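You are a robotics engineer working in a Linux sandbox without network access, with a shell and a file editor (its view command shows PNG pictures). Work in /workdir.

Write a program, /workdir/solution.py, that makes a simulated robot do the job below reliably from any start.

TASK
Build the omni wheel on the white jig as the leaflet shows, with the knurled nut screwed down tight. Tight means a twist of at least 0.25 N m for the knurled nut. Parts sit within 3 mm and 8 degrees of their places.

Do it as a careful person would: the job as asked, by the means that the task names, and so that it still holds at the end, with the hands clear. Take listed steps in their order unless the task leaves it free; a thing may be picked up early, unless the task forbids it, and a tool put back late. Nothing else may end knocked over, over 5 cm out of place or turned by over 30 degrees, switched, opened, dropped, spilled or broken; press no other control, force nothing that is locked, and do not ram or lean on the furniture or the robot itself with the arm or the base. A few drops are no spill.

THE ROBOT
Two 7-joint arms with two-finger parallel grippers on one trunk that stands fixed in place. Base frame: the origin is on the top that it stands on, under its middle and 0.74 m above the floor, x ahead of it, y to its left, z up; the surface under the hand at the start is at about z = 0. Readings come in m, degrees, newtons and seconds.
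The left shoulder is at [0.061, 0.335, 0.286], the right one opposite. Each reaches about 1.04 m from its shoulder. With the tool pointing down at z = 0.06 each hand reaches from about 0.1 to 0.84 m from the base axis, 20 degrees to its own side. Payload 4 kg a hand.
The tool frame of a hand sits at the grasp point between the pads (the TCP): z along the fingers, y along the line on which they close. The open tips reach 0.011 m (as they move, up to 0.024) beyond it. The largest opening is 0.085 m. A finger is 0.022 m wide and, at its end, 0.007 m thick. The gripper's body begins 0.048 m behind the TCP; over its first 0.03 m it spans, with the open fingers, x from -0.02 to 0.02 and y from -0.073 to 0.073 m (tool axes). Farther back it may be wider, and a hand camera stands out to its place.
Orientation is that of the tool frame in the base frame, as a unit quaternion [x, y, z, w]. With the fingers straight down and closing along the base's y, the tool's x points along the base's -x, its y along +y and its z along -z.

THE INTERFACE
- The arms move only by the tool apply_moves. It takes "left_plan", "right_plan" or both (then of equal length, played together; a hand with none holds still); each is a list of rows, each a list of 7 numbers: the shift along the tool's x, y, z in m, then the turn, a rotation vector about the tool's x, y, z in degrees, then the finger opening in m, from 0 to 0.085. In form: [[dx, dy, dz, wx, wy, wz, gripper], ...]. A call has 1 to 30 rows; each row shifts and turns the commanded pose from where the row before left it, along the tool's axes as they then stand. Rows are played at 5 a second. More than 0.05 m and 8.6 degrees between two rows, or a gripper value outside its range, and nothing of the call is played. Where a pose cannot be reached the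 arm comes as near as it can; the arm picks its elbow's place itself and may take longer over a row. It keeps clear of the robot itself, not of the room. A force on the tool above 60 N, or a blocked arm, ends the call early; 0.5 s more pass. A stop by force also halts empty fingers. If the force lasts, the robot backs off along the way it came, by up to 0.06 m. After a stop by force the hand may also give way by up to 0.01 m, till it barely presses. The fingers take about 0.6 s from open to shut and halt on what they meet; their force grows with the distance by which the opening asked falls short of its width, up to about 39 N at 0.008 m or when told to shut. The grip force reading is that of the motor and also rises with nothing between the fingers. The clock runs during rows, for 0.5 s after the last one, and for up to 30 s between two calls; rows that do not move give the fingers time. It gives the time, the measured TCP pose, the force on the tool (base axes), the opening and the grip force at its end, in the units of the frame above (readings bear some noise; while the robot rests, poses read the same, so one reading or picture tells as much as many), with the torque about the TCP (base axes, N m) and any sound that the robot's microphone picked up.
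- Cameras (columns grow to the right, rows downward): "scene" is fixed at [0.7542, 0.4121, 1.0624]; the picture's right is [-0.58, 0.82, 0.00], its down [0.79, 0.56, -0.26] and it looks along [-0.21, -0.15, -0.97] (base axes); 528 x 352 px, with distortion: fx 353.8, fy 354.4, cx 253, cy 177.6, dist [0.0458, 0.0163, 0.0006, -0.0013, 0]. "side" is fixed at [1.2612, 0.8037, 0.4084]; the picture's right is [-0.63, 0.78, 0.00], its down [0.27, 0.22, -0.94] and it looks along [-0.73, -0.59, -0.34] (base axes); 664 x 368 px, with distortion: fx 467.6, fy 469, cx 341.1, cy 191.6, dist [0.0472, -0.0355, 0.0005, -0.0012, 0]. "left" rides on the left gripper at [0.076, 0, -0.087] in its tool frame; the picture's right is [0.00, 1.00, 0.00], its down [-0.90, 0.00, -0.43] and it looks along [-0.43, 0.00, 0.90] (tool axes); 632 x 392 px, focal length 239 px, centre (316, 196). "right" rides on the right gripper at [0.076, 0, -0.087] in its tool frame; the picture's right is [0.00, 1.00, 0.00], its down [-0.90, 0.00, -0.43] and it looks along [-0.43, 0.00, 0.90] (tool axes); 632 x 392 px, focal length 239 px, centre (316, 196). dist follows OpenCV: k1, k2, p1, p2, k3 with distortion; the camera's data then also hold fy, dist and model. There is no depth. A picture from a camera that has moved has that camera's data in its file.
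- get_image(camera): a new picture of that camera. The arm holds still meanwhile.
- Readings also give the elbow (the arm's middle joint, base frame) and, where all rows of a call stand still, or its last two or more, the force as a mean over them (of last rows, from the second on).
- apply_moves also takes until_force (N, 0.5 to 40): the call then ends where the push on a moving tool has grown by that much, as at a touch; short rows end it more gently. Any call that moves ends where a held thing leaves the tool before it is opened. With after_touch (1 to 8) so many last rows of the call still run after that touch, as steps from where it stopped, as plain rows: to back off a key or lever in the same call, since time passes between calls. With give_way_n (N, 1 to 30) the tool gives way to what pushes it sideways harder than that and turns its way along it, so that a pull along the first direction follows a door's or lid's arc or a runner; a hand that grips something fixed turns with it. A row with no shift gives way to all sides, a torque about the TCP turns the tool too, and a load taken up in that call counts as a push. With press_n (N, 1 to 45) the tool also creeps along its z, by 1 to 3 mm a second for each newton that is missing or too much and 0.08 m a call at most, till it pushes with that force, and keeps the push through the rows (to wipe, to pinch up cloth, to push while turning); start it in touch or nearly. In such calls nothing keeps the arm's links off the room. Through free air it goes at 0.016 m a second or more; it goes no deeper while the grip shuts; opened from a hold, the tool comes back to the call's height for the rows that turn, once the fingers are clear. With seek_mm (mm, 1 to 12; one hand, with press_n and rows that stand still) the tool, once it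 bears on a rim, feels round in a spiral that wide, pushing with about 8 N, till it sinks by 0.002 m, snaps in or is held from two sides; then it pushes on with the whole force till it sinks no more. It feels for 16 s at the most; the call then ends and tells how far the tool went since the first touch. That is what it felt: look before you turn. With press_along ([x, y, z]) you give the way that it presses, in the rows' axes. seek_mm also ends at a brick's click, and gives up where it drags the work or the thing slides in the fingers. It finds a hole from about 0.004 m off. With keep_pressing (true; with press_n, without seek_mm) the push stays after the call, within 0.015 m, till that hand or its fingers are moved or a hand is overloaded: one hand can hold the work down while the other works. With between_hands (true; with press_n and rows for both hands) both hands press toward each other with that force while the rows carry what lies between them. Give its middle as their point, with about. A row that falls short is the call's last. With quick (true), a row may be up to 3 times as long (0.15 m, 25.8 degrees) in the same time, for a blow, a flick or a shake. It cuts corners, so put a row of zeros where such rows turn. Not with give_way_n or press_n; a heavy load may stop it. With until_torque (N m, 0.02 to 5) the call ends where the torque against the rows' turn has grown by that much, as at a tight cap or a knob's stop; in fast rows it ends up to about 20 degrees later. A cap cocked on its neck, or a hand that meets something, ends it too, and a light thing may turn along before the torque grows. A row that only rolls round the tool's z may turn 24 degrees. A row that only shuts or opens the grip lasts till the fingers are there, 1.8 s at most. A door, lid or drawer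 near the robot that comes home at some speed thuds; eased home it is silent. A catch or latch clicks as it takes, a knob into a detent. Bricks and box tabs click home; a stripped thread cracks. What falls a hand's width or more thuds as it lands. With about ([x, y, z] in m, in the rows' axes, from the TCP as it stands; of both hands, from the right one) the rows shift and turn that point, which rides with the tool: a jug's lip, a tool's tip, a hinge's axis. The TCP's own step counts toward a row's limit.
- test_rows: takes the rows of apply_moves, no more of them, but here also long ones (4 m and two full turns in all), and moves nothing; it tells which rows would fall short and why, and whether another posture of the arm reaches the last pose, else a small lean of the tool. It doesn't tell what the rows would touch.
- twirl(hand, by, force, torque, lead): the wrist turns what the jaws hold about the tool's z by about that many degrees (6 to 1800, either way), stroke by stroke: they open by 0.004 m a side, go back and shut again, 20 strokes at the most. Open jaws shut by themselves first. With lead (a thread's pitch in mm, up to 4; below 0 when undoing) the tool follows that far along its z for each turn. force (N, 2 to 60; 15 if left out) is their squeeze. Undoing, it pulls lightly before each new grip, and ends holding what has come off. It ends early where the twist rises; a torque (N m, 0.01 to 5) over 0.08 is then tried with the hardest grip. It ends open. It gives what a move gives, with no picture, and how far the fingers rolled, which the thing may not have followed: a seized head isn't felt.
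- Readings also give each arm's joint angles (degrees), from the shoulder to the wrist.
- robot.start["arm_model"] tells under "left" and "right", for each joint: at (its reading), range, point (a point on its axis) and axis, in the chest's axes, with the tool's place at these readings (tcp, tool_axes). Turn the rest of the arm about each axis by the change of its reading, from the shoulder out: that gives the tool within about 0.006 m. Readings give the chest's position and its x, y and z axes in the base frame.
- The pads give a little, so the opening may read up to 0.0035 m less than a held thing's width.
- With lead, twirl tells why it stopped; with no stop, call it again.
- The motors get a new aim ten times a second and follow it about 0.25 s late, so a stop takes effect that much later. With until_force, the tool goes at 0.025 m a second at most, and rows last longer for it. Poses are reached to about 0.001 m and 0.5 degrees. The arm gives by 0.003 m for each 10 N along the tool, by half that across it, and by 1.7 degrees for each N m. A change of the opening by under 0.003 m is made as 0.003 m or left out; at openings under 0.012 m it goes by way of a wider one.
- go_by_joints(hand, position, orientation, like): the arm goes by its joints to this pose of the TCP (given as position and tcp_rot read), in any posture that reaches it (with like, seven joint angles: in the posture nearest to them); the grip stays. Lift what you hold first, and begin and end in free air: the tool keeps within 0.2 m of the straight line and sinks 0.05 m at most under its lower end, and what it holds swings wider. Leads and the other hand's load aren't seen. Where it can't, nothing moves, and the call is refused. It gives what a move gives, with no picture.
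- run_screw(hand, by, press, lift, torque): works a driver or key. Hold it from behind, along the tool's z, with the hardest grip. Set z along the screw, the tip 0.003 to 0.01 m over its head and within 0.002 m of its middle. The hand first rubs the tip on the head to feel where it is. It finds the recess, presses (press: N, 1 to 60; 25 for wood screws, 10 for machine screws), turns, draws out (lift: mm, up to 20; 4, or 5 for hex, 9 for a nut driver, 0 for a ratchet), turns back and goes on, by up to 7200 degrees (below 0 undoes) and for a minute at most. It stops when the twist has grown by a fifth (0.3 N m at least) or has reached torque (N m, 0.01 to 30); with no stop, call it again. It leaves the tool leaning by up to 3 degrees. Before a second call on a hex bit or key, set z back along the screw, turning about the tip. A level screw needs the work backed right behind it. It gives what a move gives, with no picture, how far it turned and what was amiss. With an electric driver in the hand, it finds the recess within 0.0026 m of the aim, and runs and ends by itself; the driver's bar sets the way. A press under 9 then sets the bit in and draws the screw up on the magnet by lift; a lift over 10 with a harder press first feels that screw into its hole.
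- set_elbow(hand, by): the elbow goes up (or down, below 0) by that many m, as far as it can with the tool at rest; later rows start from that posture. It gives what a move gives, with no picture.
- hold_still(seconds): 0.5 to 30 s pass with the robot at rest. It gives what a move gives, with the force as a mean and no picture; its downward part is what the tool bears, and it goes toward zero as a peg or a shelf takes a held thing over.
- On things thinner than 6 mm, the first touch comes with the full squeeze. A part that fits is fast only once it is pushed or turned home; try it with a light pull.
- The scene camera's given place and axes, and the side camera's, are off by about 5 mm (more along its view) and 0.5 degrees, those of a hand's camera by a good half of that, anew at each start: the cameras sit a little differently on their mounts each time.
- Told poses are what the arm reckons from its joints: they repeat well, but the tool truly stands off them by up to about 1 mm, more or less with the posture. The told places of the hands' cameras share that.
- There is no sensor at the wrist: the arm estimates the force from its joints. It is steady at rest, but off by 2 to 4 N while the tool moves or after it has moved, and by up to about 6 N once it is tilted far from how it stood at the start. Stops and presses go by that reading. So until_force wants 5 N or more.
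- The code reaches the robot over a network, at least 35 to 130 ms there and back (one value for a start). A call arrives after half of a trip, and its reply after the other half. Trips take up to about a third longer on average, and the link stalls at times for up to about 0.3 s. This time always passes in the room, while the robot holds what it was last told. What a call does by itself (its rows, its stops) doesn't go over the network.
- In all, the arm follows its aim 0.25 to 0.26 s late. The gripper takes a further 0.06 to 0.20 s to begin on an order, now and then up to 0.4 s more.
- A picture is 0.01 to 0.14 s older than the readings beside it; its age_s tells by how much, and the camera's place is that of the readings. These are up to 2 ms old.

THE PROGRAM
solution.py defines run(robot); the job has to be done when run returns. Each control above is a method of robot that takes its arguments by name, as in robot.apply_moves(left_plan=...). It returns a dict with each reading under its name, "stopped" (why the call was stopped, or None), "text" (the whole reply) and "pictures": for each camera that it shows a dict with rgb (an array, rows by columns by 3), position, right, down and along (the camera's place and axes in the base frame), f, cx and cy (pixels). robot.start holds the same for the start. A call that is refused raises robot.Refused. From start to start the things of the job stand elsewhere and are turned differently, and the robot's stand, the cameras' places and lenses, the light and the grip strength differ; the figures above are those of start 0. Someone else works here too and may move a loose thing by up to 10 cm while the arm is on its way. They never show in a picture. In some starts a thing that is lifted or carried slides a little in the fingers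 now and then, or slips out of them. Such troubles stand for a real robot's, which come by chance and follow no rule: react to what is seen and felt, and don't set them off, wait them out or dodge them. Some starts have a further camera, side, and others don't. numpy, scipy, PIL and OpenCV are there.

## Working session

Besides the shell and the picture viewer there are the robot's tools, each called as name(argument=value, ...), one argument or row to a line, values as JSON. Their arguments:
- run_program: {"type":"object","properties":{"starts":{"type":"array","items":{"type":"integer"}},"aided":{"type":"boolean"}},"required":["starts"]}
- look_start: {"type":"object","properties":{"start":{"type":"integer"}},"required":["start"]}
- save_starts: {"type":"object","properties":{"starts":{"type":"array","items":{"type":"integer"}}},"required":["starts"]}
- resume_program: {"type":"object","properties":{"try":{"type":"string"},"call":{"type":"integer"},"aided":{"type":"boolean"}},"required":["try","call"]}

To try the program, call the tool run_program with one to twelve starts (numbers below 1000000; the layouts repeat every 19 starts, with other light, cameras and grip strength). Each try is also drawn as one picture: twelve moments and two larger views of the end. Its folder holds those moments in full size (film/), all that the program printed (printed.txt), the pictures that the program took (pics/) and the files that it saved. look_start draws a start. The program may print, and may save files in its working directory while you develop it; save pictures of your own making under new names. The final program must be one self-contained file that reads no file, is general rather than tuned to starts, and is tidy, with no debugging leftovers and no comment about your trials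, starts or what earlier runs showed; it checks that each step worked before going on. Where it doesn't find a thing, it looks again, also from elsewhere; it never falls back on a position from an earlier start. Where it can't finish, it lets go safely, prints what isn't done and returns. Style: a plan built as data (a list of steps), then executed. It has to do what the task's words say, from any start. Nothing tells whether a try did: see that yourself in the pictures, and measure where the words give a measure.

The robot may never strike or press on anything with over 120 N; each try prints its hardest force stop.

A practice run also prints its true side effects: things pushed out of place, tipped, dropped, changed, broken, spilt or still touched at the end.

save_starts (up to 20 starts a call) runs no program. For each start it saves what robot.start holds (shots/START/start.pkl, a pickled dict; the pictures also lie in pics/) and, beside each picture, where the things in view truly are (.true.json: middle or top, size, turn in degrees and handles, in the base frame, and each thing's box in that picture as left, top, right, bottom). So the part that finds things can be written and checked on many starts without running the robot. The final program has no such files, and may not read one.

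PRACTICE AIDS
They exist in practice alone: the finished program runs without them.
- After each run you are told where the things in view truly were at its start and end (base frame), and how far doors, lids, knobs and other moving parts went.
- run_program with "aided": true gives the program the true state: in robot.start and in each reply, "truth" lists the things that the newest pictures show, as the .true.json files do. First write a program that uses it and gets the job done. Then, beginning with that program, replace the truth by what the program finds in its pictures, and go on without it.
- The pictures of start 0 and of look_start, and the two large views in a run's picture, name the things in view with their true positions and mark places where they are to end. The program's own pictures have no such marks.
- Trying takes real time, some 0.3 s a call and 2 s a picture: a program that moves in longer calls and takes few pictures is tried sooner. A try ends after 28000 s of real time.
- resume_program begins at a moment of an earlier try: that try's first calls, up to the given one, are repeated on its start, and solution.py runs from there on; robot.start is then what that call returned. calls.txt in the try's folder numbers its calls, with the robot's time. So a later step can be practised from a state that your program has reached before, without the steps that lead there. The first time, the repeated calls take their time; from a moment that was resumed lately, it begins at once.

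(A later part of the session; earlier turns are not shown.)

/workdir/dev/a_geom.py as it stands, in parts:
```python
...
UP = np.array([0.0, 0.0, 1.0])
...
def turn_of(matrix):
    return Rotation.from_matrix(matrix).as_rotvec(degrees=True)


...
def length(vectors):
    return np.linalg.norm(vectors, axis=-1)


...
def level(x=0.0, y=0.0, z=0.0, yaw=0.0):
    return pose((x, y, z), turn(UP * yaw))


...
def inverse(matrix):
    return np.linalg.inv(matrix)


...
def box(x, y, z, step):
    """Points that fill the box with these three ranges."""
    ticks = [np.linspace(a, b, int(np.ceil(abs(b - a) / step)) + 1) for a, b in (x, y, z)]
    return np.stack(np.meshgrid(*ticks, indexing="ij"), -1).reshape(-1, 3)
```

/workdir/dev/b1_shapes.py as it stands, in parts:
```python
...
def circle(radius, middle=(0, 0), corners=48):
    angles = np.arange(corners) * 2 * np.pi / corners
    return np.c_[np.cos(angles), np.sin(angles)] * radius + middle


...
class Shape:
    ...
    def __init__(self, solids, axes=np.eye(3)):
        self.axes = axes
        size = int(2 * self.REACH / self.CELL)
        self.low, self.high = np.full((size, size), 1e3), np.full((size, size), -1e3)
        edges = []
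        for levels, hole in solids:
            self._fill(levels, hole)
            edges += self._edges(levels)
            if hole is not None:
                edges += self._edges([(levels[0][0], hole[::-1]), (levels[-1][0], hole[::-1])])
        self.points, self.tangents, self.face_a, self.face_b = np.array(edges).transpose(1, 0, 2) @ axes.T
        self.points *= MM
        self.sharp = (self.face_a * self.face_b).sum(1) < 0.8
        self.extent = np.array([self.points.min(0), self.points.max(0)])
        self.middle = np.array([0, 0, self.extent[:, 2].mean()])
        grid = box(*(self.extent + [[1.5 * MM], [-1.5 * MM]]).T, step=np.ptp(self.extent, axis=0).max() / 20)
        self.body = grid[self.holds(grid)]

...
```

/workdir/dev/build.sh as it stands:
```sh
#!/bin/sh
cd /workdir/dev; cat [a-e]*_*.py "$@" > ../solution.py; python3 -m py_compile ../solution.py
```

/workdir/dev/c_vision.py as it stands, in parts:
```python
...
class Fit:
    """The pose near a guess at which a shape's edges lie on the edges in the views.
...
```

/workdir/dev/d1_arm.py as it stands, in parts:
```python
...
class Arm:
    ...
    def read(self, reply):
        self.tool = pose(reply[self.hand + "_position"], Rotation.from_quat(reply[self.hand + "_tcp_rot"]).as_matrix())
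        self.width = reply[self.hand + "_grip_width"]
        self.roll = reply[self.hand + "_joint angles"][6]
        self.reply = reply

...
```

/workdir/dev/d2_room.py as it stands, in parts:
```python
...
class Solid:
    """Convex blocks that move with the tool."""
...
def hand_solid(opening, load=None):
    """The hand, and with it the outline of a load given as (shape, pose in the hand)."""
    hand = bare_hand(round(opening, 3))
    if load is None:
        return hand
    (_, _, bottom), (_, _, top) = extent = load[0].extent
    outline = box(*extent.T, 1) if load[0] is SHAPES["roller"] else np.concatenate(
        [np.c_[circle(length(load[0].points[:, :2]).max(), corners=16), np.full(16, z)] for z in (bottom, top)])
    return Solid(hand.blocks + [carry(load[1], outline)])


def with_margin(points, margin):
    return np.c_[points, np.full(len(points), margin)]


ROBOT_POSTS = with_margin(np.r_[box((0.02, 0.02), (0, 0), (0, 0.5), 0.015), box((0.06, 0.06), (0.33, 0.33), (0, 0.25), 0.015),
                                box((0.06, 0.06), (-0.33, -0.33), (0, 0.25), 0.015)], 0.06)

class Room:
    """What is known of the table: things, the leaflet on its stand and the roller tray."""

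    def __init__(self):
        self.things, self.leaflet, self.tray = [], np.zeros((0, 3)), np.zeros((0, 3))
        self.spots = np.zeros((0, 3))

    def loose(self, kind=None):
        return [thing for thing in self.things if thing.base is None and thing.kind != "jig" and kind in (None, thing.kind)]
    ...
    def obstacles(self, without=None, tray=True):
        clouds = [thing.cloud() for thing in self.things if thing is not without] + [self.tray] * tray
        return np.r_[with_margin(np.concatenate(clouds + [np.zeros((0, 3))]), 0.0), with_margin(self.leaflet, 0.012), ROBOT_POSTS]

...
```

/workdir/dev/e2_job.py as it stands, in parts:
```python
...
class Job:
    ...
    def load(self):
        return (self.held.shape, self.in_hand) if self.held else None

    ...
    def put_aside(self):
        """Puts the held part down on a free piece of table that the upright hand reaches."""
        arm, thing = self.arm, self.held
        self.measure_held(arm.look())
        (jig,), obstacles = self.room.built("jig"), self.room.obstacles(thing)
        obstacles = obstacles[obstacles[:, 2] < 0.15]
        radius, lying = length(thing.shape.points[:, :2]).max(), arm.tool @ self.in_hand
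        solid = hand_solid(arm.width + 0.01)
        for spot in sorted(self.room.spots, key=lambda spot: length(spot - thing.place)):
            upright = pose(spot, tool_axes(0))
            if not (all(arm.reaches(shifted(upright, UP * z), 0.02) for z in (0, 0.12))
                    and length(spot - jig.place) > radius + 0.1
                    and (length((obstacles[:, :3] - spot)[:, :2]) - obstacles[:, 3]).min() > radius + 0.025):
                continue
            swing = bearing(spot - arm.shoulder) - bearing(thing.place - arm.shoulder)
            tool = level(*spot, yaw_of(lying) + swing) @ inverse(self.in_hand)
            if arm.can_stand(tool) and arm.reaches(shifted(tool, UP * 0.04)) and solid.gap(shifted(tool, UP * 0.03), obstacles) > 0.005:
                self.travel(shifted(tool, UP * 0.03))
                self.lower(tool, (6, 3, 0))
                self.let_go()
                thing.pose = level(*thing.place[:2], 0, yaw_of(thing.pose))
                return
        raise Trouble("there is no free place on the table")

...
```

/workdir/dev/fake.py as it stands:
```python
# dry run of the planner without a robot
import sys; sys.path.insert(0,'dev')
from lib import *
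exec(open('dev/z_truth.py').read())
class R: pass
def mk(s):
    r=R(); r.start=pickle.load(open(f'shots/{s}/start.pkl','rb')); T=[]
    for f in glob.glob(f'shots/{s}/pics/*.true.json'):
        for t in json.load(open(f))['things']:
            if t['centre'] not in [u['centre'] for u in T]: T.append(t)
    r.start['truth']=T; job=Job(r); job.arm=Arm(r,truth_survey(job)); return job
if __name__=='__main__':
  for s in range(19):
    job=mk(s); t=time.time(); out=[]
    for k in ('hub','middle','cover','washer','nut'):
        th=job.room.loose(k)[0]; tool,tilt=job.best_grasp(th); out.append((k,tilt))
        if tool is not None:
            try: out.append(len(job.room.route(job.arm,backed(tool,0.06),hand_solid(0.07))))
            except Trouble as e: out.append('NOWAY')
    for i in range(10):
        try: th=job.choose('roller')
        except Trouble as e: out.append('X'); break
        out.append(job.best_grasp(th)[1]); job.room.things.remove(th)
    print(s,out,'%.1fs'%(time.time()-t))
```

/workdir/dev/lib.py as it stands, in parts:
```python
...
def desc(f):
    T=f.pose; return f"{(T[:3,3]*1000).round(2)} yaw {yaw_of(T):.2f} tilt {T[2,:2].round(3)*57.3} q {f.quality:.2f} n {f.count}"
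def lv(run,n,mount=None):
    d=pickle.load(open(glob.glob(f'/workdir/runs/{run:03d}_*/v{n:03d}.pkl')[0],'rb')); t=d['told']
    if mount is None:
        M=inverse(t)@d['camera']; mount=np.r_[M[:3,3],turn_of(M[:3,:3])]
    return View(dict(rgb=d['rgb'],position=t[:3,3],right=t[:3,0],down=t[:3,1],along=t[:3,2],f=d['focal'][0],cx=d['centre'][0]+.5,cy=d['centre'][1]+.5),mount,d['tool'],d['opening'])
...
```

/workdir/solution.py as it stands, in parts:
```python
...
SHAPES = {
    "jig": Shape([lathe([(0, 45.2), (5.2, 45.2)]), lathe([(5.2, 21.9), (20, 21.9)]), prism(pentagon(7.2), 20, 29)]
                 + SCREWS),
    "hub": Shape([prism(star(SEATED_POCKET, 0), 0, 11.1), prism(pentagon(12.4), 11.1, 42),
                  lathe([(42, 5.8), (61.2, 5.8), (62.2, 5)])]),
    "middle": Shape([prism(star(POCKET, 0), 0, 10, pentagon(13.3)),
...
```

```bash
cd /workdir; python3 - <<'E'
s=open('dev/d2_room.py').read()
a=s.index("ROBOT_POSTS = "); b=s.index("class Room:")
s=s[:a]+'''def post(middle, radius, bottom, top):
    """Points on an upright cylinder."""
    ring = circle(radius, middle, 20)
    return np.concatenate([np.c_[ring, np.full(len(ring), z)] for z in np.linspace(bottom, top, 2 + int((top - bottom) / 0.015))])


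ROBOT_POSTS = np.r_[post((0.06, 0.33), 0.048, 0, 0.25), post((0.06, -0.33), 0.048, 0, 0.25),
                    post((0.02, 0), 0.05, 0, 0.1), post((0.02, 0), 0.025, 0.1, 0.5)]


'''+s[b:]
s=s.replace("with_margin(self.leaflet, 0.012), ROBOT_POSTS]","with_margin(np.r_[self.leaflet, ROBOT_POSTS], 0.01)]")
a=s.index("    (_, _, bottom), (_, _, top) = extent"); b=s.index("    return Solid(hand.blocks + [carry")
s=s[:a]+'''    shape = load[0]
    outline = box(*shape.extent.T, 1) if shape is SHAPES["roller"] else post((0, 0), shape.radius, *shape.extent[:, 2])
'''+s[b:]
open('dev/d2_room.py','w').write(s)
s=open('dev/b1_shapes.py').read()
s=s.replace("        self.middle = np.array([0, 0, self.extent[:, 2].mean()])\n","        self.middle, self.radius = UP * self.extent[:, 2].mean(), length(self.points[:, :2]).max()\n")
open('dev/b1_shapes.py','w').write(s)
s=open('dev/e2_job.py').read()
s=s.replace("length(thing.shape.points[:, :2]).max(), arm.tool","thing.shape.radius, arm.tool")
open('dev/e2_job.py','w').write(s)
E
dev/build.sh z_truth.py; python3 dev/fake.py | grep -v rollers | sed -n '1p;4p;8p;14p'
```

```text
0 [('hub', 0), 1, ('middle', 0), 1, ('cover', 30), 1, ('washer', 18), 1, ('nut', 0), 1, 0, 0, 0, 0, 0, 6, 9, 18, 18, 27] 1.0s
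3 [('hub', 0), 1, ('middle', 0), 1, ('cover', 9), 1, ('washer', 0), 1, ('nut', 15), 1, 0, 0, 0, 0, 0, 0, 9, 6, 18, 15] 1.0s
7 [('hub', 0), 1, ('middle', 0), 1, ('cover', 18), 'NOWAY', ('washer', 18), 1, ('nut', 0), 1, 0, 0, 0, 0, 0, 0, 9, 6, 18, 15] 5.7s
13 [('hub', 0), 1, ('middle', 0), 1, ('cover', 39), 1, ('washer', 0), 1, ('nut', 39), 'NOWAY', 0, 0, 0, 0, 0, 6, 9, 18, 18, 27] 9.2s
```

run_program(
  starts=[6],
  aided=true,
)

```text
start 6: the program ran to its end; ended at 666 s after 419 calls; force stops 0; side effects: none; picture: runs/008_start6/film.png
truly, at the start (base frame, m): hub plate middle [0.491, 0.319, 0.031], turned -151.0 degrees; middle plate middle [0.471, 0.088, 0.013], turned 166.0 degrees; cover plate middle [0.72, 0.247, 0.004], turned -148.0 degrees; thrust washer middle [0.872, 0.147, 0.004], turned 16.0 degrees; wheel roller middle [0.365, 0.259, 0.018], turned 180.0 degrees; wheel roller middle [0.312, 0.259, 0.018], turned 180.0 degrees; wheel roller middle [0.261, 0.259, 0.018], turned 180.0 degrees; wheel roller middle [0.208, 0.259, 0.018], turned 180.0 degrees; wheel roller middle [0.156, 0.259, 0.018], turned 180.0 degrees; wheel roller middle [0.365, 0.175, 0.018], turned 180.0 degrees; wheel roller middle [0.312, 0.175, 0.018], turned 180.0 degrees; wheel roller middle [0.261, 0.175, 0.018], turned 180.0 degrees; wheel roller middle [0.208, 0.175, 0.018], turned 180.0 degrees; wheel roller middle [0.156, 0.175, 0.018], turned 180.0 degrees; knurled nut middle [0.954, 0.076, 0.007], turned -49.0 degrees; leaflet middle [0.557, -0.176, 0.133], turned -178.0 degrees
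truly, at the end (base frame, m): hub plate middle [0.507, 0.202, 0.051], turned 178.0 degrees; middle plate middle [0.505, 0.202, 0.044], turned 178.0 degrees; cover plate middle [0.504, 0.202, 0.06], turned 178.0 degrees; thrust washer middle [0.505, 0.201, 0.068], turned 12.0 degrees; wheel roller middle [0.487, 0.154, 0.028], turned -110.0 degrees; wheel roller middle [0.547, 0.23, 0.028], turned -146.0 degrees; wheel roller middle [0.464, 0.174, 0.053], turned 34.0 degrees; wheel roller middle [0.556, 0.2, 0.053], turned 179.0 degrees; wheel roller middle [0.465, 0.233, 0.053], turned -38.0 degrees; wheel roller middle [0.454, 0.204, 0.028], turned 178.0 degrees; wheel roller middle [0.544, 0.171, 0.028], turned 142.0 degrees; wheel roller middle [0.491, 0.25, 0.028], turned -75.0 degrees; wheel roller middle [0.519, 0.154, 0.053], turned -74.0 degrees; wheel roller middle [0.522, 0.249, 0.053], turned -110.0 degrees; knurled nut middle [0.505, 0.202, 0.079], turned 67.0 degrees; leaflet middle [0.557, -0.176, 0.133], turned -178.0 degrees
 err [ 1.  -1.4  3.5] F [1.7, -1.5, 3.0] w 0.0376 t 487.3 
None
    roll 1 () err [ 0.3 -1.9  3.2] F [-0.2, -4.3, 3.9] w 0.0376 t 489.2 
None
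    roll 1 () err [-0.4 -0.7  2.9] F [-1.0, -0.8, 2.4] w 0.0368 t 491.0 
t: 554.5
left_position: [0.5056, 0.2016, 0.1008]
left_tcp_rot: [0.403, 0.915, -0.001, -0.004]
left_force: [-0.5, 1.4, 0.6]
left_mean force: [-0.46, 1.26, 0.58]
left_wrist_torque: [-0.38, -0.15, 0.08]
left_grip_width: 0.0552
left_grip_force: 0.0
left_joint angles: [-18.1, 50.6, -59.1, 97.9, 48.7, 61.6, 170.1]
left_elbow: [0.3629, 0.438, 0.557]
right_position: [0.3754, -0.1696, 0.4503]
right_tcp_rot: [0.0, 1.0, 0.0, -0.001]
right_force: [-0.4, 0.0, -1.0]
right_mean force: [-0.56, -0.07, -0.93]
right_wrist_torque: [0.04, 0.04, -0.07]
right_grip_width: 0.0852
right_grip_force: 0.1
right_joint angl
    twirl 0 () err [-0.5 -1.4 -0.7] F [-0.5, 1.4, 0.6] w 0.0552 t 554.5 
t: 614.1
left_position: [0.5056, 0.2017, 0.097]
left_tcp_rot: [0.401, 0.916, 0.002, 0.003]
left_force: [-1.1, -0.2, -0.9]
left_mean force: [-1.16, 0.07, -0.93]
left_wrist_torque: [-0.19, -0.05, 0.05]
left_grip_width: 0.0552
left_grip_force: 0.0
left_joint angles: [-17.9, 50.1, -58.0, 99.0, 49.1, 59.8, 169.3]
left_elbow: [0.3611, 0.436, 0.5599]
right_position: [0.3753, -0.1697, 0.4503]
right_tcp_rot: [0.0, 1.0, 0.0, -0.001]
right_force: [-0.7, -0.1, -0.8]
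right_mean force: [-0.8, -0.08, -0.9]
right_wrist_torque: [0.04, 0.0, -0.07]
right_grip_width: 0.0852
right_grip_force: 0.2
right_joint angle
    twirl 1 () err [-0.5 -1.3 -4.5] F [-1.1, -0.2, -0.9] w 0.0552 t 614.1 
t: 662.2
left_position: [0.5056, 0.2018, 0.0949]
left_tcp_rot: [-0.421, 0.907, 0.001, 0.003]
left_force: [-0.2, -0.6, 0.1]
left_mean force: [-0.23, -0.53, 0.07]
left_wrist_torque: [-0.17, 0.06, -0.07]
left_grip_width: 0.0552
left_grip_force: 0.0
left_joint angles: [-5.8, 40.5, -34.2, 99.6, 29.4, 48.9, 88.5]
left_elbow: [0.3281, 0.3637, 0.6079]
right_position: [0.3754, -0.1696, 0.4503]
right_tcp_rot: [0.0, 1.0, 0.0, -0.001]
right_force: [-0.8, 0.1, -1.0]
right_mean force: [-0.75, 0.04, -0.96]
right_wrist_torque: [0.03, -0.03, -0.07]
right_grip_width: 0.0852
right_grip_force: 0.0
right_joint ang
    twirl 2 () err [-0.5 -1.2 -6.6] F [-0.2, -0.6, 0.1] w 0.0552 t 662.2 
    let go nut () err [0. 0. 0.] F [-0.1, -0.6, 0.1] w 0.0652 t 663.4 [ -6  40 -34 100  29  49  88]
  v66 measure nut [505.5 202.   72.6] yaw -160.2 d [ 1.2  0.  -1.5  0.1 -0.2  0.1] q 0.51 n 127
   TRUE knurled nut [0.505, 0.202, 0.079] 67.0 0 [0.072, 0.086]
```

```bash
cd /workdir; P=runs/008_start6/printed.txt; grep -n "mount\|calibrate" $P | cut -c1-130 | tail -7;  grep "seat miss\|held roller\|lower 0" $P | cut -c1-110 | head -36; sed -n '/STEP cover/,$p' $P | grep -v "^left_\|^right_\|^chest\|^t:\|^truth\|None" | cut -c1-170
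```

```text
8:  v1 calibrate jig [505.8 202.5   1.9] yaw -180.0 d [ 0.1  0.6  1.9  0.1  0.  -0. ] q 0.67 n 517
9:  v2 calibrate jig [504.2 203.    1.7] yaw 179.9 d [-1.5  1.2  1.7  0.  -0.1 -0.1] q 0.64 n 527
10:  v3 calibrate jig [507.8 201.9   2. ] yaw -179.9 d [2.2 0.1 2.  0.  0.1 0. ] q 0.63 n 528
11:  v4 calibrate jig [505.9 201.7   0.4] yaw -179.9 d [ 0.2 -0.1  0.4  0.1  0.2  0. ] q 0.66 n 517
12:  v5 calibrate jig [505.3 201.9   2.4] yaw -180.0 d [-0.4  0.   2.4 -0.1 -0.1 -0. ] q 0.71 n 336
13:  v6 calibrate jig [505.6 201.2   1.7] yaw -179.9 d [-0.  -0.6  1.7 -0.   0.   0. ] q 0.70 n 507
14:mount [-0.15  1.64  3.92  0.59 -0.3  -0.04] [505.67 201.84   0.  ] -179.96627530058197
    lower 0 () err [ 0.6 -0.7  1.2] F [-1.1, -0.1, 1.8] w 0.0456 t 33.1 
    lower 0 () err [0.1 0.1 0.1] F [-1.0, -1.1, -0.6] w 0.0292 t 51.2 
  v13 held roller [455.4 200.7  75.3] yaw 0.0 d [ 0.6  0.1 -0.6  0.  -0.1  0. ] q 0.61 n 88
    lower 0 () err [-0.2  0.  -0.2] F [-1.0, -1.4, -0.7] w 0.0232 t 69.8 
   seat miss [0.1  0.54 0.02]
  v16 held roller [489.6 152.8  74.5] yaw 71.6 d [ 0.4  0.4 -0.5  0.  -0.2  0.3] q 0.55 n 89
    lower 0 () err [ 0.1 -0.1 -0.4] F [-0.2, 0.1, 0.1] w 0.0236 t 91.2 
   seat miss [ 0.23  0.69 -0.17]
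  v19 held roller [546.6 170.5  75.2] yaw -35.7 d [ 0.4 -0.1 -0.6  0.  -0.2 -0. ] q 0.60 n 87
  v20 held roller [546.1 171.2  74.7] yaw -35.6 d [ 0.4  0.3 -0.3  0.   0.2 -0. ] q 0.61 n 87
    lower 0 () err [0.2 0.  0.2] F [-1.9, 0.2, 0.4] w 0.0232 t 121.2 
   seat miss [-0.03 -0.33  0.1 ]
  v23 held roller [547.4 228.7  74.5] yaw 35.5 d [ 0.6  0.2 -0.4  0.  -0.2 -0.5] q 0.59 n 89
  v24 held roller [547.3 230.9  73.7] yaw 34.8 d [-0.5  0.  -0.   0.   0.2 -0. ] q 0.57 n 87
  v25 held roller [547.2 231.4  74.3] yaw 35.5 d [ 0.  -0.1  0.1  0.   0.2 -0. ] q 0.54 n 87
    lower 0 () err [-0.  -0.3 -0. ] F [0.2, -0.3, 1.0] w 0.0232 t 157.3 
   seat miss [-0.24 -0.23 -0.21]
  v28 held roller [493.4 250.   75.1] yaw 106.8 d [ 0.2  0.4 -0.5  0.  -0.2  0.2] q 0.63 n 84
    lower 0 () err [-0.2  0.2  0. ] F [-1.5, 0.1, -0.2] w 0.0232 t 180.0 
   seat miss [-0.38 -0.67  0.02]
    lower 0 () err [ 0.2 -0.4 -0.9] F [1.9, 2.0, -1.6] w 0.046 t 207.4 
  v34 held roller [465.9 173.2 101.2] yaw 35.4 d [ 0.1 -0.1 -0.4  0.  -0.2  0.1] q 0.51 n 87
    lower 0 () err [-0.   0.2  0.2] F [-0.8, -0.4, 0.3] w 0.0228 t 230.3 
   seat miss [0.5  1.94 1.42]
  v37 held roller [518.7 151.9 100.3] yaw 107.7 d [ 0.3  0.2 -0.4  0.  -0.2 -0.6] q 0.39 n 90
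  v38 held roller [521.2 152.5 100.7] yaw 107.7 d [ 0.2  0.2 -0.4  0.   0.  -0.4] q 0.41 n 88
  v39 held roller [521.3 153.3 100.2] yaw 106.8 d [ 0.5 -0.3 -0.2  0.   0.  -0.2] q 0.44 n 88
  v40 held roller [522.8 153.3 100.3] yaw 106.7 d [ 0.8  0.  -0.3  0.  -0.2  0.1] q 0.43 n 90
    lower 0 () err [ 0.4 -0.   0.2] F [1.0, -0.6, -0.9] w 0.0236 t 272.3 
   seat miss [-0.38  0.04  0.01]
  v43 held roller [556.8 199.  100.5] yaw 178.5 d [-0.1  0.3 -0.2  0.   0.1  0.6] q 0.52 n 90
    lower 0 () err [ 0.7 -0.1  0.6] F [-2.3, 1.0, 3.8] w 0.0236 t 296.3 
   seat miss [1.06 1.63 1.38]
  v46 held roller [523.1 250.5 100.7] yaw 72.8 d [ 0.1 -0.1 -0.5  0.  -0.2 -0.4] q 0.40 n 88
  v47 held roller [522.6 249.4 100.1] yaw 72.9 d [ 0.1  0.1 -0.1  0.  -0.  -0.3] q 0.44 n 89
  v48 held roller [522.9 250.2 100.4] yaw 72.1 d [ 0.1  0.4 -0.1  0.   0.2 -0.2] q 0.50 n 90
STEP cover on the middle plate
  v53 measure cover [722.2 248.2   1.4] yaw -148.2 d [-2.5  0.1  1.4  0.   0.  -0.2] q 0.61 n 707
    down 0.008 () err [0.3 0.2 0. ] F [-0.9, 0.4, 0.5] w 0.0708 t 369.6 
    down 0.0 () err [ 0.1  0.1 -0.3] F [-0.6, 0.9, -0.1] w 0.0708 t 370.5 
    gripped cover (0,) err [ 0.1  0.2 -0.2] F [-0.9, 1.0, 0.4] w 0.0456 t 372.4 [ 10  64   6  51  -6  65 -72]
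  v54 held cover [457.2 167.2  96.7] yaw -180.0 d [-0.7  0.3  0.2  0.1  0.3  0.3] q 0.70 n 548
  v54 measure middle [506.1 201.6  33.4] yaw 179.8 d [-0.1  1.9  0.5 -0.  -0.  -0.2] q 0.58 n 763
    lower 22 () err [ 0.1 -0.1 -0.8] F [-0.7, -0.1, 0.3] w 0.0456 t 381.9 
    lower 12 () err [ 0.1 -0.2  0.1] F [0.3, -0.1, 0.3] w 0.0456 t 383.2 
    lower 6 () err [-0.3 -0.2  0.3] F [0.1, -0.3, 0.5] w 0.0456 t 384.4 
    lower 3 () err [-0.3 -0.4  2. ] F [-0.1, -0.6, 3.8] w 0.0456 t 385.3 
  v55 held cover [457.  167.1  98.5] yaw 179.5 d [ 0.5 -0.3 -0.1  0.  -0.  -0.1] q 0.71 n 549
  v55 measure middle [506.1 202.   33.6] yaw 179.8 d [ 0.  -0.3  0.2 -0.   0.  -0. ] q 0.61 n 751
    lower 22 () err [ 0.2 -0.1 -0.1] F [-0.8, 0.3, -0.1] w 0.0456 t 391.8 
    lower 12 () err [ 0.4 -0.3 -0.5] F [-1.0, 0.0, -0.1] w 0.0456 t 393.1 
    lower 6 () err [ 0.4 -0.  -0.6] F [-1.3, 0.6, 0.0] w 0.0456 t 394.3 
    lower 3 () err [0.5 0.4 0.4] F [-1.1, 0.5, -0.5] w 0.0456 t 395.2 
    lower 0 () err [ 0.1  0.2 -0. ] F [-0.5, 1.0, -0.2] w 0.0456 t 396.2 
    let go cover () err [ 0.2  0.1 -0. ] F [-0.5, 0.8, 0.5] w 0.0496 t 397.4 [ 14  36  -4 102   3  41 -55]
  v56 measure cover [506.7 201.9  58. ] yaw 179.8 d [-0.8 -0.  -0.6  0.1  0.1  0.3] q 0.65 n 576
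   TRUE cover plate [0.504, 0.202, 0.06] 180.0 0 [0.056, 0.064]
STEP washer on the stud
  v57 measure washer [872.8 147.1   0.2] yaw 16.0 d [ 0.7 -0.1  0.2  0.   0.   0. ] q 0.70 n 108
    down 0.008 () err [ 0.3 -0.4 -0.3] F [0.1, -0.7, 0.4] w 0.0568 t 405.6 
    down 0.0 () err [ 0.4  0.4 -0.1] F [-1.1, -1.2, 0.5] w 0.0568 t 406.6 
    gripped washer (24,) err [-0.2  0.2  0.1] F [-0.3, -0.9, 0.0] w 0.0404 t 408.3 [ 14  75  -5  32  14  51 -22]
  v58 held washer [873.3 147.1  42.5] yaw 15.9 d [ 1.5 -0.1 -1.6 -0.1 -0.5 -0. ] q 0.50 n 114
    lower 3 () err [ 0.  -0.2 -0.2] F [-0.5, -1.8, -1.3] w 0.0404 t 414.6 
    lower 0 () err [ 0.5 -0.   1.2] F [-1.1, -1.3, 0.9] w 0.0404 t 415.6 
    let go washer () err [ 0.4 -0.2  0.1] F [-0.9, -1.7, -1.2] w 0.0508 t 416.8 [ 17  54   0  83  18  21 -32]
  v59 measure washer [723.2 169.8   0.2] yaw 15.1 d [-0.5 -0.   0.2  0.   0.   0. ] q 0.70 n 141
    down 0.008 () err [-0.3 -0.6 -0. ] F [-0.9, -0.6, 0.2] w 0.0568 t 423.6 
    down 0.0 () err [-0.2 -0.5 -0.2] F [-1.4, -0.8, 0.1] w 0.0568 t 424.5 
    gripped washer (0,) err [-0.2 -0.4 -0.3] F [-1.5, -0.9, 0.0] w 0.0404 t 425.9 [ 12  68  -4  44   4  69 -15]
  v60 held washer [470.3 200.5  98.5] yaw 14.1 d [ 0.3  0.5 -0.1  0.1 -1.6  0. ] q 0.50 n 105
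  v60 measure hub [506.4 201.8  22.4] yaw 179.0 d [-0.8 -0.1 -0.1 -0.   0.  -0.2] q 0.46 n 244
    lower 15 () err [-0.4  0.1  0.3] F [-1.2, -1.1, 0.2] w 0.0404 t 435.4 
    lower 8 () err [0.1 0.9 0.1] F [-1.6, -2.0, 0.1] w 0.0404 t 436.6 
    lower 0 () err [ 0.6  0.2 -0.6] F [-1.5, -0.9, -0.4] w 0.0404 t 437.9 
    let go washer () err [ 0.3 -0.  -0.4] F [-1.4, -0.9, -0.1] w 0.0508 t 439.3 [ 13  35  -5 102   5  41 -20]
  v61 measure washer [507.2 201.9  66.1] yaw 14.0 d [ 1.  -0.1 -0.4  0.   0.  -0. ] q 0.71 n 118
   TRUE thrust washer [0.506, 0.202, 0.068] 14.0 0 [0.064, 0.072]
STEP nut on the stud
  v62 measure nut [955.   75.9   0. ] yaw -49.0 d [0.7 0.7 0.  0.  0.  0. ] q 0.51 n 143
    down 0.008 () err [-0.1  0.2 -0.3] F [-1.1, 0.4, -0.2] w 0.054 t 448.2 
    down 0.0 () err [-0.3  0.2  0.1] F [-0.5, -0.2, -0.8] w 0.054 t 449.9 
    gripped nut (45,) err [-0.4 -0.   0.2] F [-0.9, -0.3, -0.1] w 0.038 t 451.1 [ 12  79 -10  34  10  23   1]
  v63 held nut [955.   75.   38.9] yaw -48.7 d [-0.5  0.5  0.7 -0.2 -1.  -0.3] q 0.48 n 97
    lower 3 () err [0.3 0.1 0.1] F [-0.2, -0.5, -1.6] w 0.038 t 457.9 
    lower 0 () err [ 0.5 -0.2  0.2] F [-0.5, -0.2, -1.5] w 0.038 t 458.9 
    let go nut () err [ 0.3 -0.   0.1] F [-0.4, 0.1, -1.3] w 0.0484 t 460.3 [ 13  53   2 105   9 -25  -6]
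  v64 measure nut [722.5 170.5  -0.1] yaw -46.3 d [-1.3 -0.5 -0.1  0.   0.   0. ] q 0.45 n 141
    down 0.008 () err [ 0.3 -0.6  1.2] F [-0.1, -0.9, -0.1] w 0.0532 t 468.1 
    down 0.0 () err [-0.1 -0.1  0.7] F [-0.3, -1.8, 0.4] w 0.0532 t 469.0 
    gripped nut (0,) err [-0.  -0.2  0.9] F [-0.7, -1.7, 0.1] w 0.038 t 470.4 [11 68 -6 44  6 69  0]
  v65 held nut [472.6 211.   99.7] yaw -45.9 d [ 0.6  0.4 -0.3 -0.   0.4 -0. ] q 0.50 n 101
  v65 measure hub [506.8 202.5  22.4] yaw 177.7 d [-0.4 -0.8 -0.   0.  -0.  -1.2] q 0.48 n 126
    press 0 () err [-0.6 -0.3  8.1] F [-2.1, -2.1, 5.1] w 0.038 t 480.3 
left joints allow a turn about the tool's z of: [230.0, -230.0]
    roll -1 () err [ 0.4 -0.5  6.5] F [1.8, -2.5, 3.4] w 0.0376 t 482.1 
    roll -1 () err [0.2 0.5 3.9] F [-0.7, -0.2, 3.4] w 0.0376 t 483.8 
    roll 1 () err [ 1.  -0.4  3.8] F [-0.5, -0.8, 4.9] w 0.0376 t 485.6 
    roll 1 () err [ 1.  -1.4  3.5] F [1.7, -1.5, 3.0] w 0.0376 t 487.3 
    roll 1 () err [ 0.3 -1.9  3.2] F [-0.2, -4.3, 3.9] w 0.0376 t 489.2 
    roll 1 () err [-0.4 -0.7  2.9] F [-1.0, -0.8, 2.4] w 0.0368 t 491.0 
    twirl 0 () err [-0.5 -1.4 -0.7] F [-0.5, 1.4, 0.6] w 0.0552 t 554.5 
    twirl 1 () err [-0.5 -1.3 -4.5] F [-1.1, -0.2, -0.9] w 0.0552 t 614.1 
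    twirl 2 () err [-0.5 -1.2 -6.6] F [-0.2, -0.6, 0.1] w 0.0552 t 662.2 
    let go nut () err [0. 0. 0.] F [-0.1, -0.6, 0.1] w 0.0652 t 663.4 [ -6  40 -34 100  29  49  88]
  v66 measure nut [505.5 202.   72.6] yaw -160.2 d [ 1.2  0.  -1.5  0.1 -0.2  0.1] q 0.51 n 127
   TRUE knurled nut [0.505, 0.202, 0.079] 67.0 0 [0.072, 0.086]
```

View /workdir/runs/008_start6/film.png

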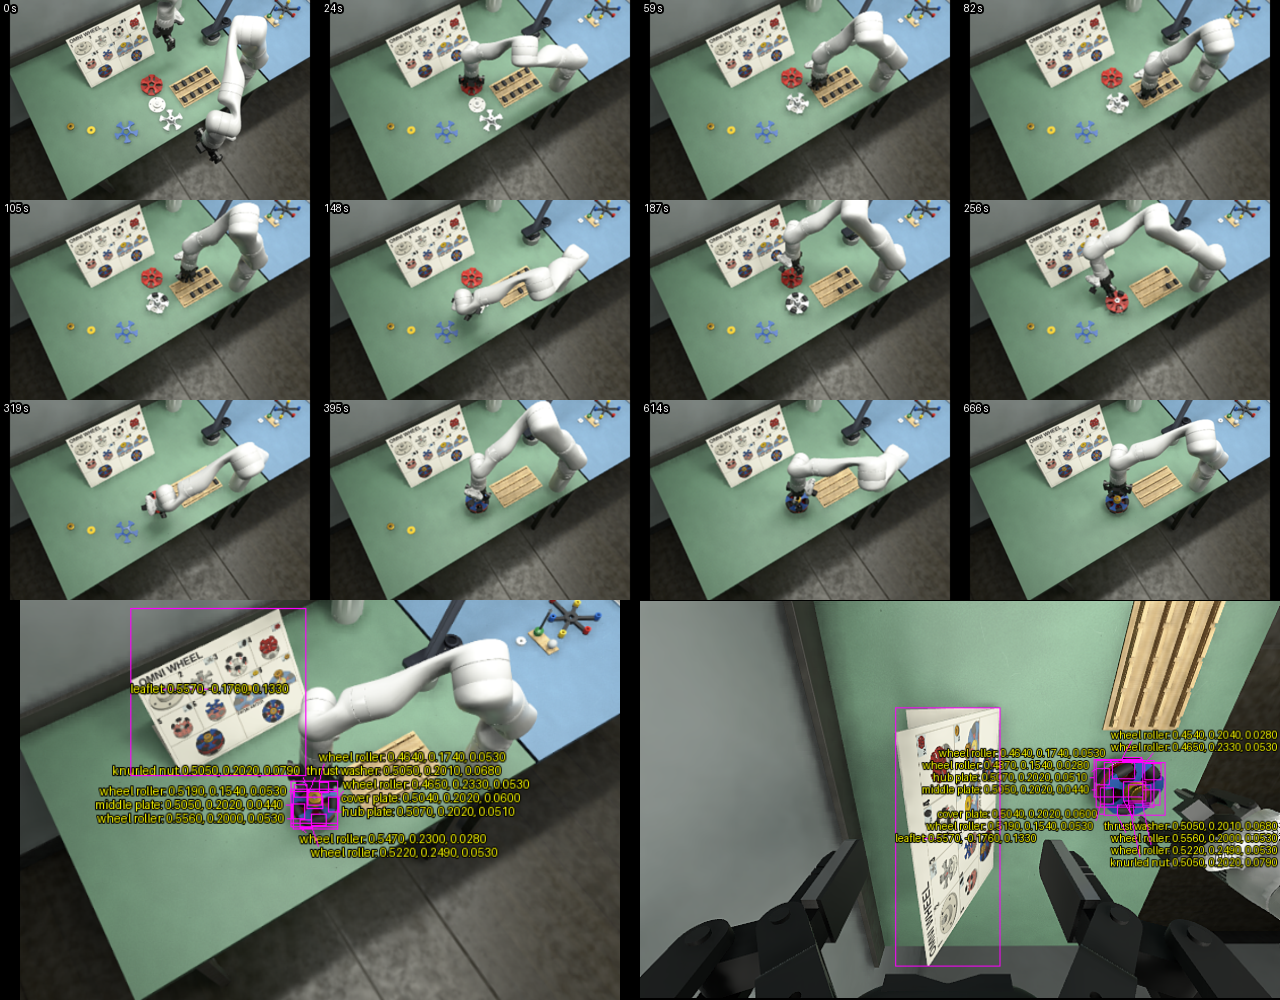

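```bash
cd /workdir; grep -v "^left_\|^right_\|^chest\|^truth\|None" runs/008_start6/printed.txt | head -7 | cut -c1-150; cat > dev/t11.py <<'E'
import sys; sys.path.insert(0,'dev')
from lib import *
c=np.load('dev/c6b.npy')
for n in list(range(1,8))+[9,11,13,16]:
    v=lv(8,n,c); M=inverse(v.tool)@v.told
    s=''
    if n<7:
        f=Fit([v],SHAPES['jig'],level(0.5057,0.2019,0,180),(2,2,2,.3,.3,1)); s=desc(f)
    print(n,(v.tool[:3,3]*1000).round(1),(M[:3,3]*1000).round(2),turn_of(M[:3,:3]).round(2),s)
for k in range(9):
    v=load(f'runs/004_start6/jig{k}.pkl',c); f=Fit([v],SHAPES['jig'],level(0.5057,0.2019,0,180),(2,2,2,.3,.3,1)); print(k,desc(f))
E
python3 dev/t11.py
```

```text
10 rollers
  v1 calibrate jig [507.3 203.4   5.8] yaw -179.9 d [-0.   0.   0.  -0.1 -0.   0. ] q 0.67 n 517
  v2 calibrate jig [505.4 204.4   6.5] yaw -179.9 d [-1.9  1.1  0.7 -0.3 -0.1 -0. ] q 0.64 n 530
  v3 calibrate jig [509.6 202.6   5.2] yaw -179.9 d [ 2.2 -0.7 -0.5 -0.4 -0.1  0. ] q 0.63 n 528
  v4 calibrate jig [506.6 200.1   4.5] yaw -179.9 d [-0.6 -3.4 -1.3  0.1  0.5  0. ] q 0.66 n 517
  v5 calibrate jig [506.  200.4   5.4] yaw -179.9 d [-1.2 -2.9 -0.3 -0.2  0.2  0.1] q 0.72 n 336
  v6 calibrate jig [504.1 200.2   5.7] yaw -179.9 d [-3.2 -3.3 -0.   0.1  0.2  0.1] q 0.70 n 507
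1 [502.7 199.6 100.5] [ 76.48  -0.33 -86.83] [-19.99 -19.97  88.35] [505.48 201.8    0.44] yaw 179.85 tilt [-0.     -0.0573] q 0.67 n 518
2 [368.2 241.5 100.4] [ 76.28   0.5  -86.67] [-19.97 -20.13  88.39] [503.54 202.09   0.65] yaw 179.79 tilt [-0.      0.1146] q 0.63 n 527
3 [637.2 158.8  99.5] [ 76.13   0.45 -86.81] [-19.99 -20.08  88.42] [507.93 201.62   0.42] yaw 179.90 tilt [0.     0.1719] q 0.63 n 528
4 [522.3 193.9 119.7] [ 76.81   0.1  -86.55] [-20.13 -20.14  88.31] [505.15 202.06  -0.93] yaw 179.88 tilt [ 0.3438 -0.1146] q 0.66 n 517
5 [416.3 226.2 120.5] [ 76.54   0.09 -86.83] [-20.09 -20.05  88.37] [504.38 201.88   0.55] yaw 179.87 tilt [0.0573 0.1146] q 0.71 n 336
6 [503.3 199.5  99.4] [ 76.45  -0.38 -86.78] [-19.99 -19.92  88.41] [505.92 201.83   0.31] yaw 179.91 tilt [ 0.1146 -0.0573] q 0.70 n 507
7 [476.7  96.4  94.1] [ 76.33  -0.05 -86.91] [-19.99 -19.91  88.36] 
9 [492.4 319.1 105.4] [ 76.54  -0.48 -86.48] [-20.12 -19.87  88.41] 
11 [506.4 200.3 127.2] [ 76.34  -0.73 -86.52] [-20.11 -19.87  88.4 ] 
13 [449.9 201.4  92.6] [ 76.58  -0.22 -86.61] [-20.01 -19.93  88.41] 
16 [487.6 148.3  91. ] [ 76.61   0.32 -86.72] [-20.02 -19.99  88.51] 
0 [505.56 201.87   0.08] yaw 179.83 tilt [ 0. -0.] q 0.64 n 518
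1 [505.69 201.7    0.01] yaw 179.83 tilt [ 0.1146 -0.1146] q 0.72 n 392
2 [505.54 201.68  -0.24] yaw 179.87 tilt [0.     0.1146] q 0.67 n 503
3 [505.65 201.77  -0.26] yaw 179.87 tilt [ 0.1146 -0.0573] q 0.77 n 374
4 [505.47 202.07  -0.08] yaw 179.88 tilt [0.2292 0.0573] q 0.66 n 531
5 [505.65 202.02   0.23] yaw 179.87 tilt [0.1146 0.1146] q 0.61 n 520
6 [505.68 202.28  -0.31] yaw 179.89 tilt [ 0.1146 -0.0573] q 0.65 n 512
7 [505.76 201.98  -0.04] yaw 179.92 tilt [0.0573 0.0573] q 0.71 n 393
8 [505.72 202.06  -0.47] yaw 179.95 tilt [ 0.1146 -0.0573] q 0.65 n 507
```

```bash
cd /workdir; ls; ls dev runs; wc -l dev/*.py
```

```text
__pycache__
dev
m_scene.png
pics
runs
shots
solution.py
start0
t.png
t0.png
t1.png
dev:
a_geom.py
b1_shapes.py
b2_parts.py
ba.py
build.sh
c6.npy
c6b.npy
c_vision.py
d1_arm.py
d2_room.py
e1_grips.py
e2_job.py
fake.py
lib.py
old
p6.pkl
t1.py
t10.py
t11.py
t2.py
t3.py
t4.py
t5.py
t6.py
t7.py
t8.py
t9.py
z_truth.py

runs:
002_start0
003_start0
004_start6
005_start6
006_start6
007_start6
008_start6
   98 dev/a_geom.py
   85 dev/b1_shapes.py
   19 dev/b2_parts.py
   59 dev/ba.py
  191 dev/c_vision.py
  103 dev/d1_arm.py
  114 dev/d2_room.py
   65 dev/e1_grips.py
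  264 dev/e2_job.py
   24 dev/fake.py
   45 dev/lib.py
   12 dev/t1.py
    6 dev/t10.py
   11 dev/t11.py
    8 dev/t2.py
   11 dev/t3.py
   13 dev/t4.py
   17 dev/t5.py
   26 dev/t6.py
   26 dev/t7.py
    6 dev/t8.py
   31 dev/t9.py
   46 dev/z_truth.py
 1280 total
```

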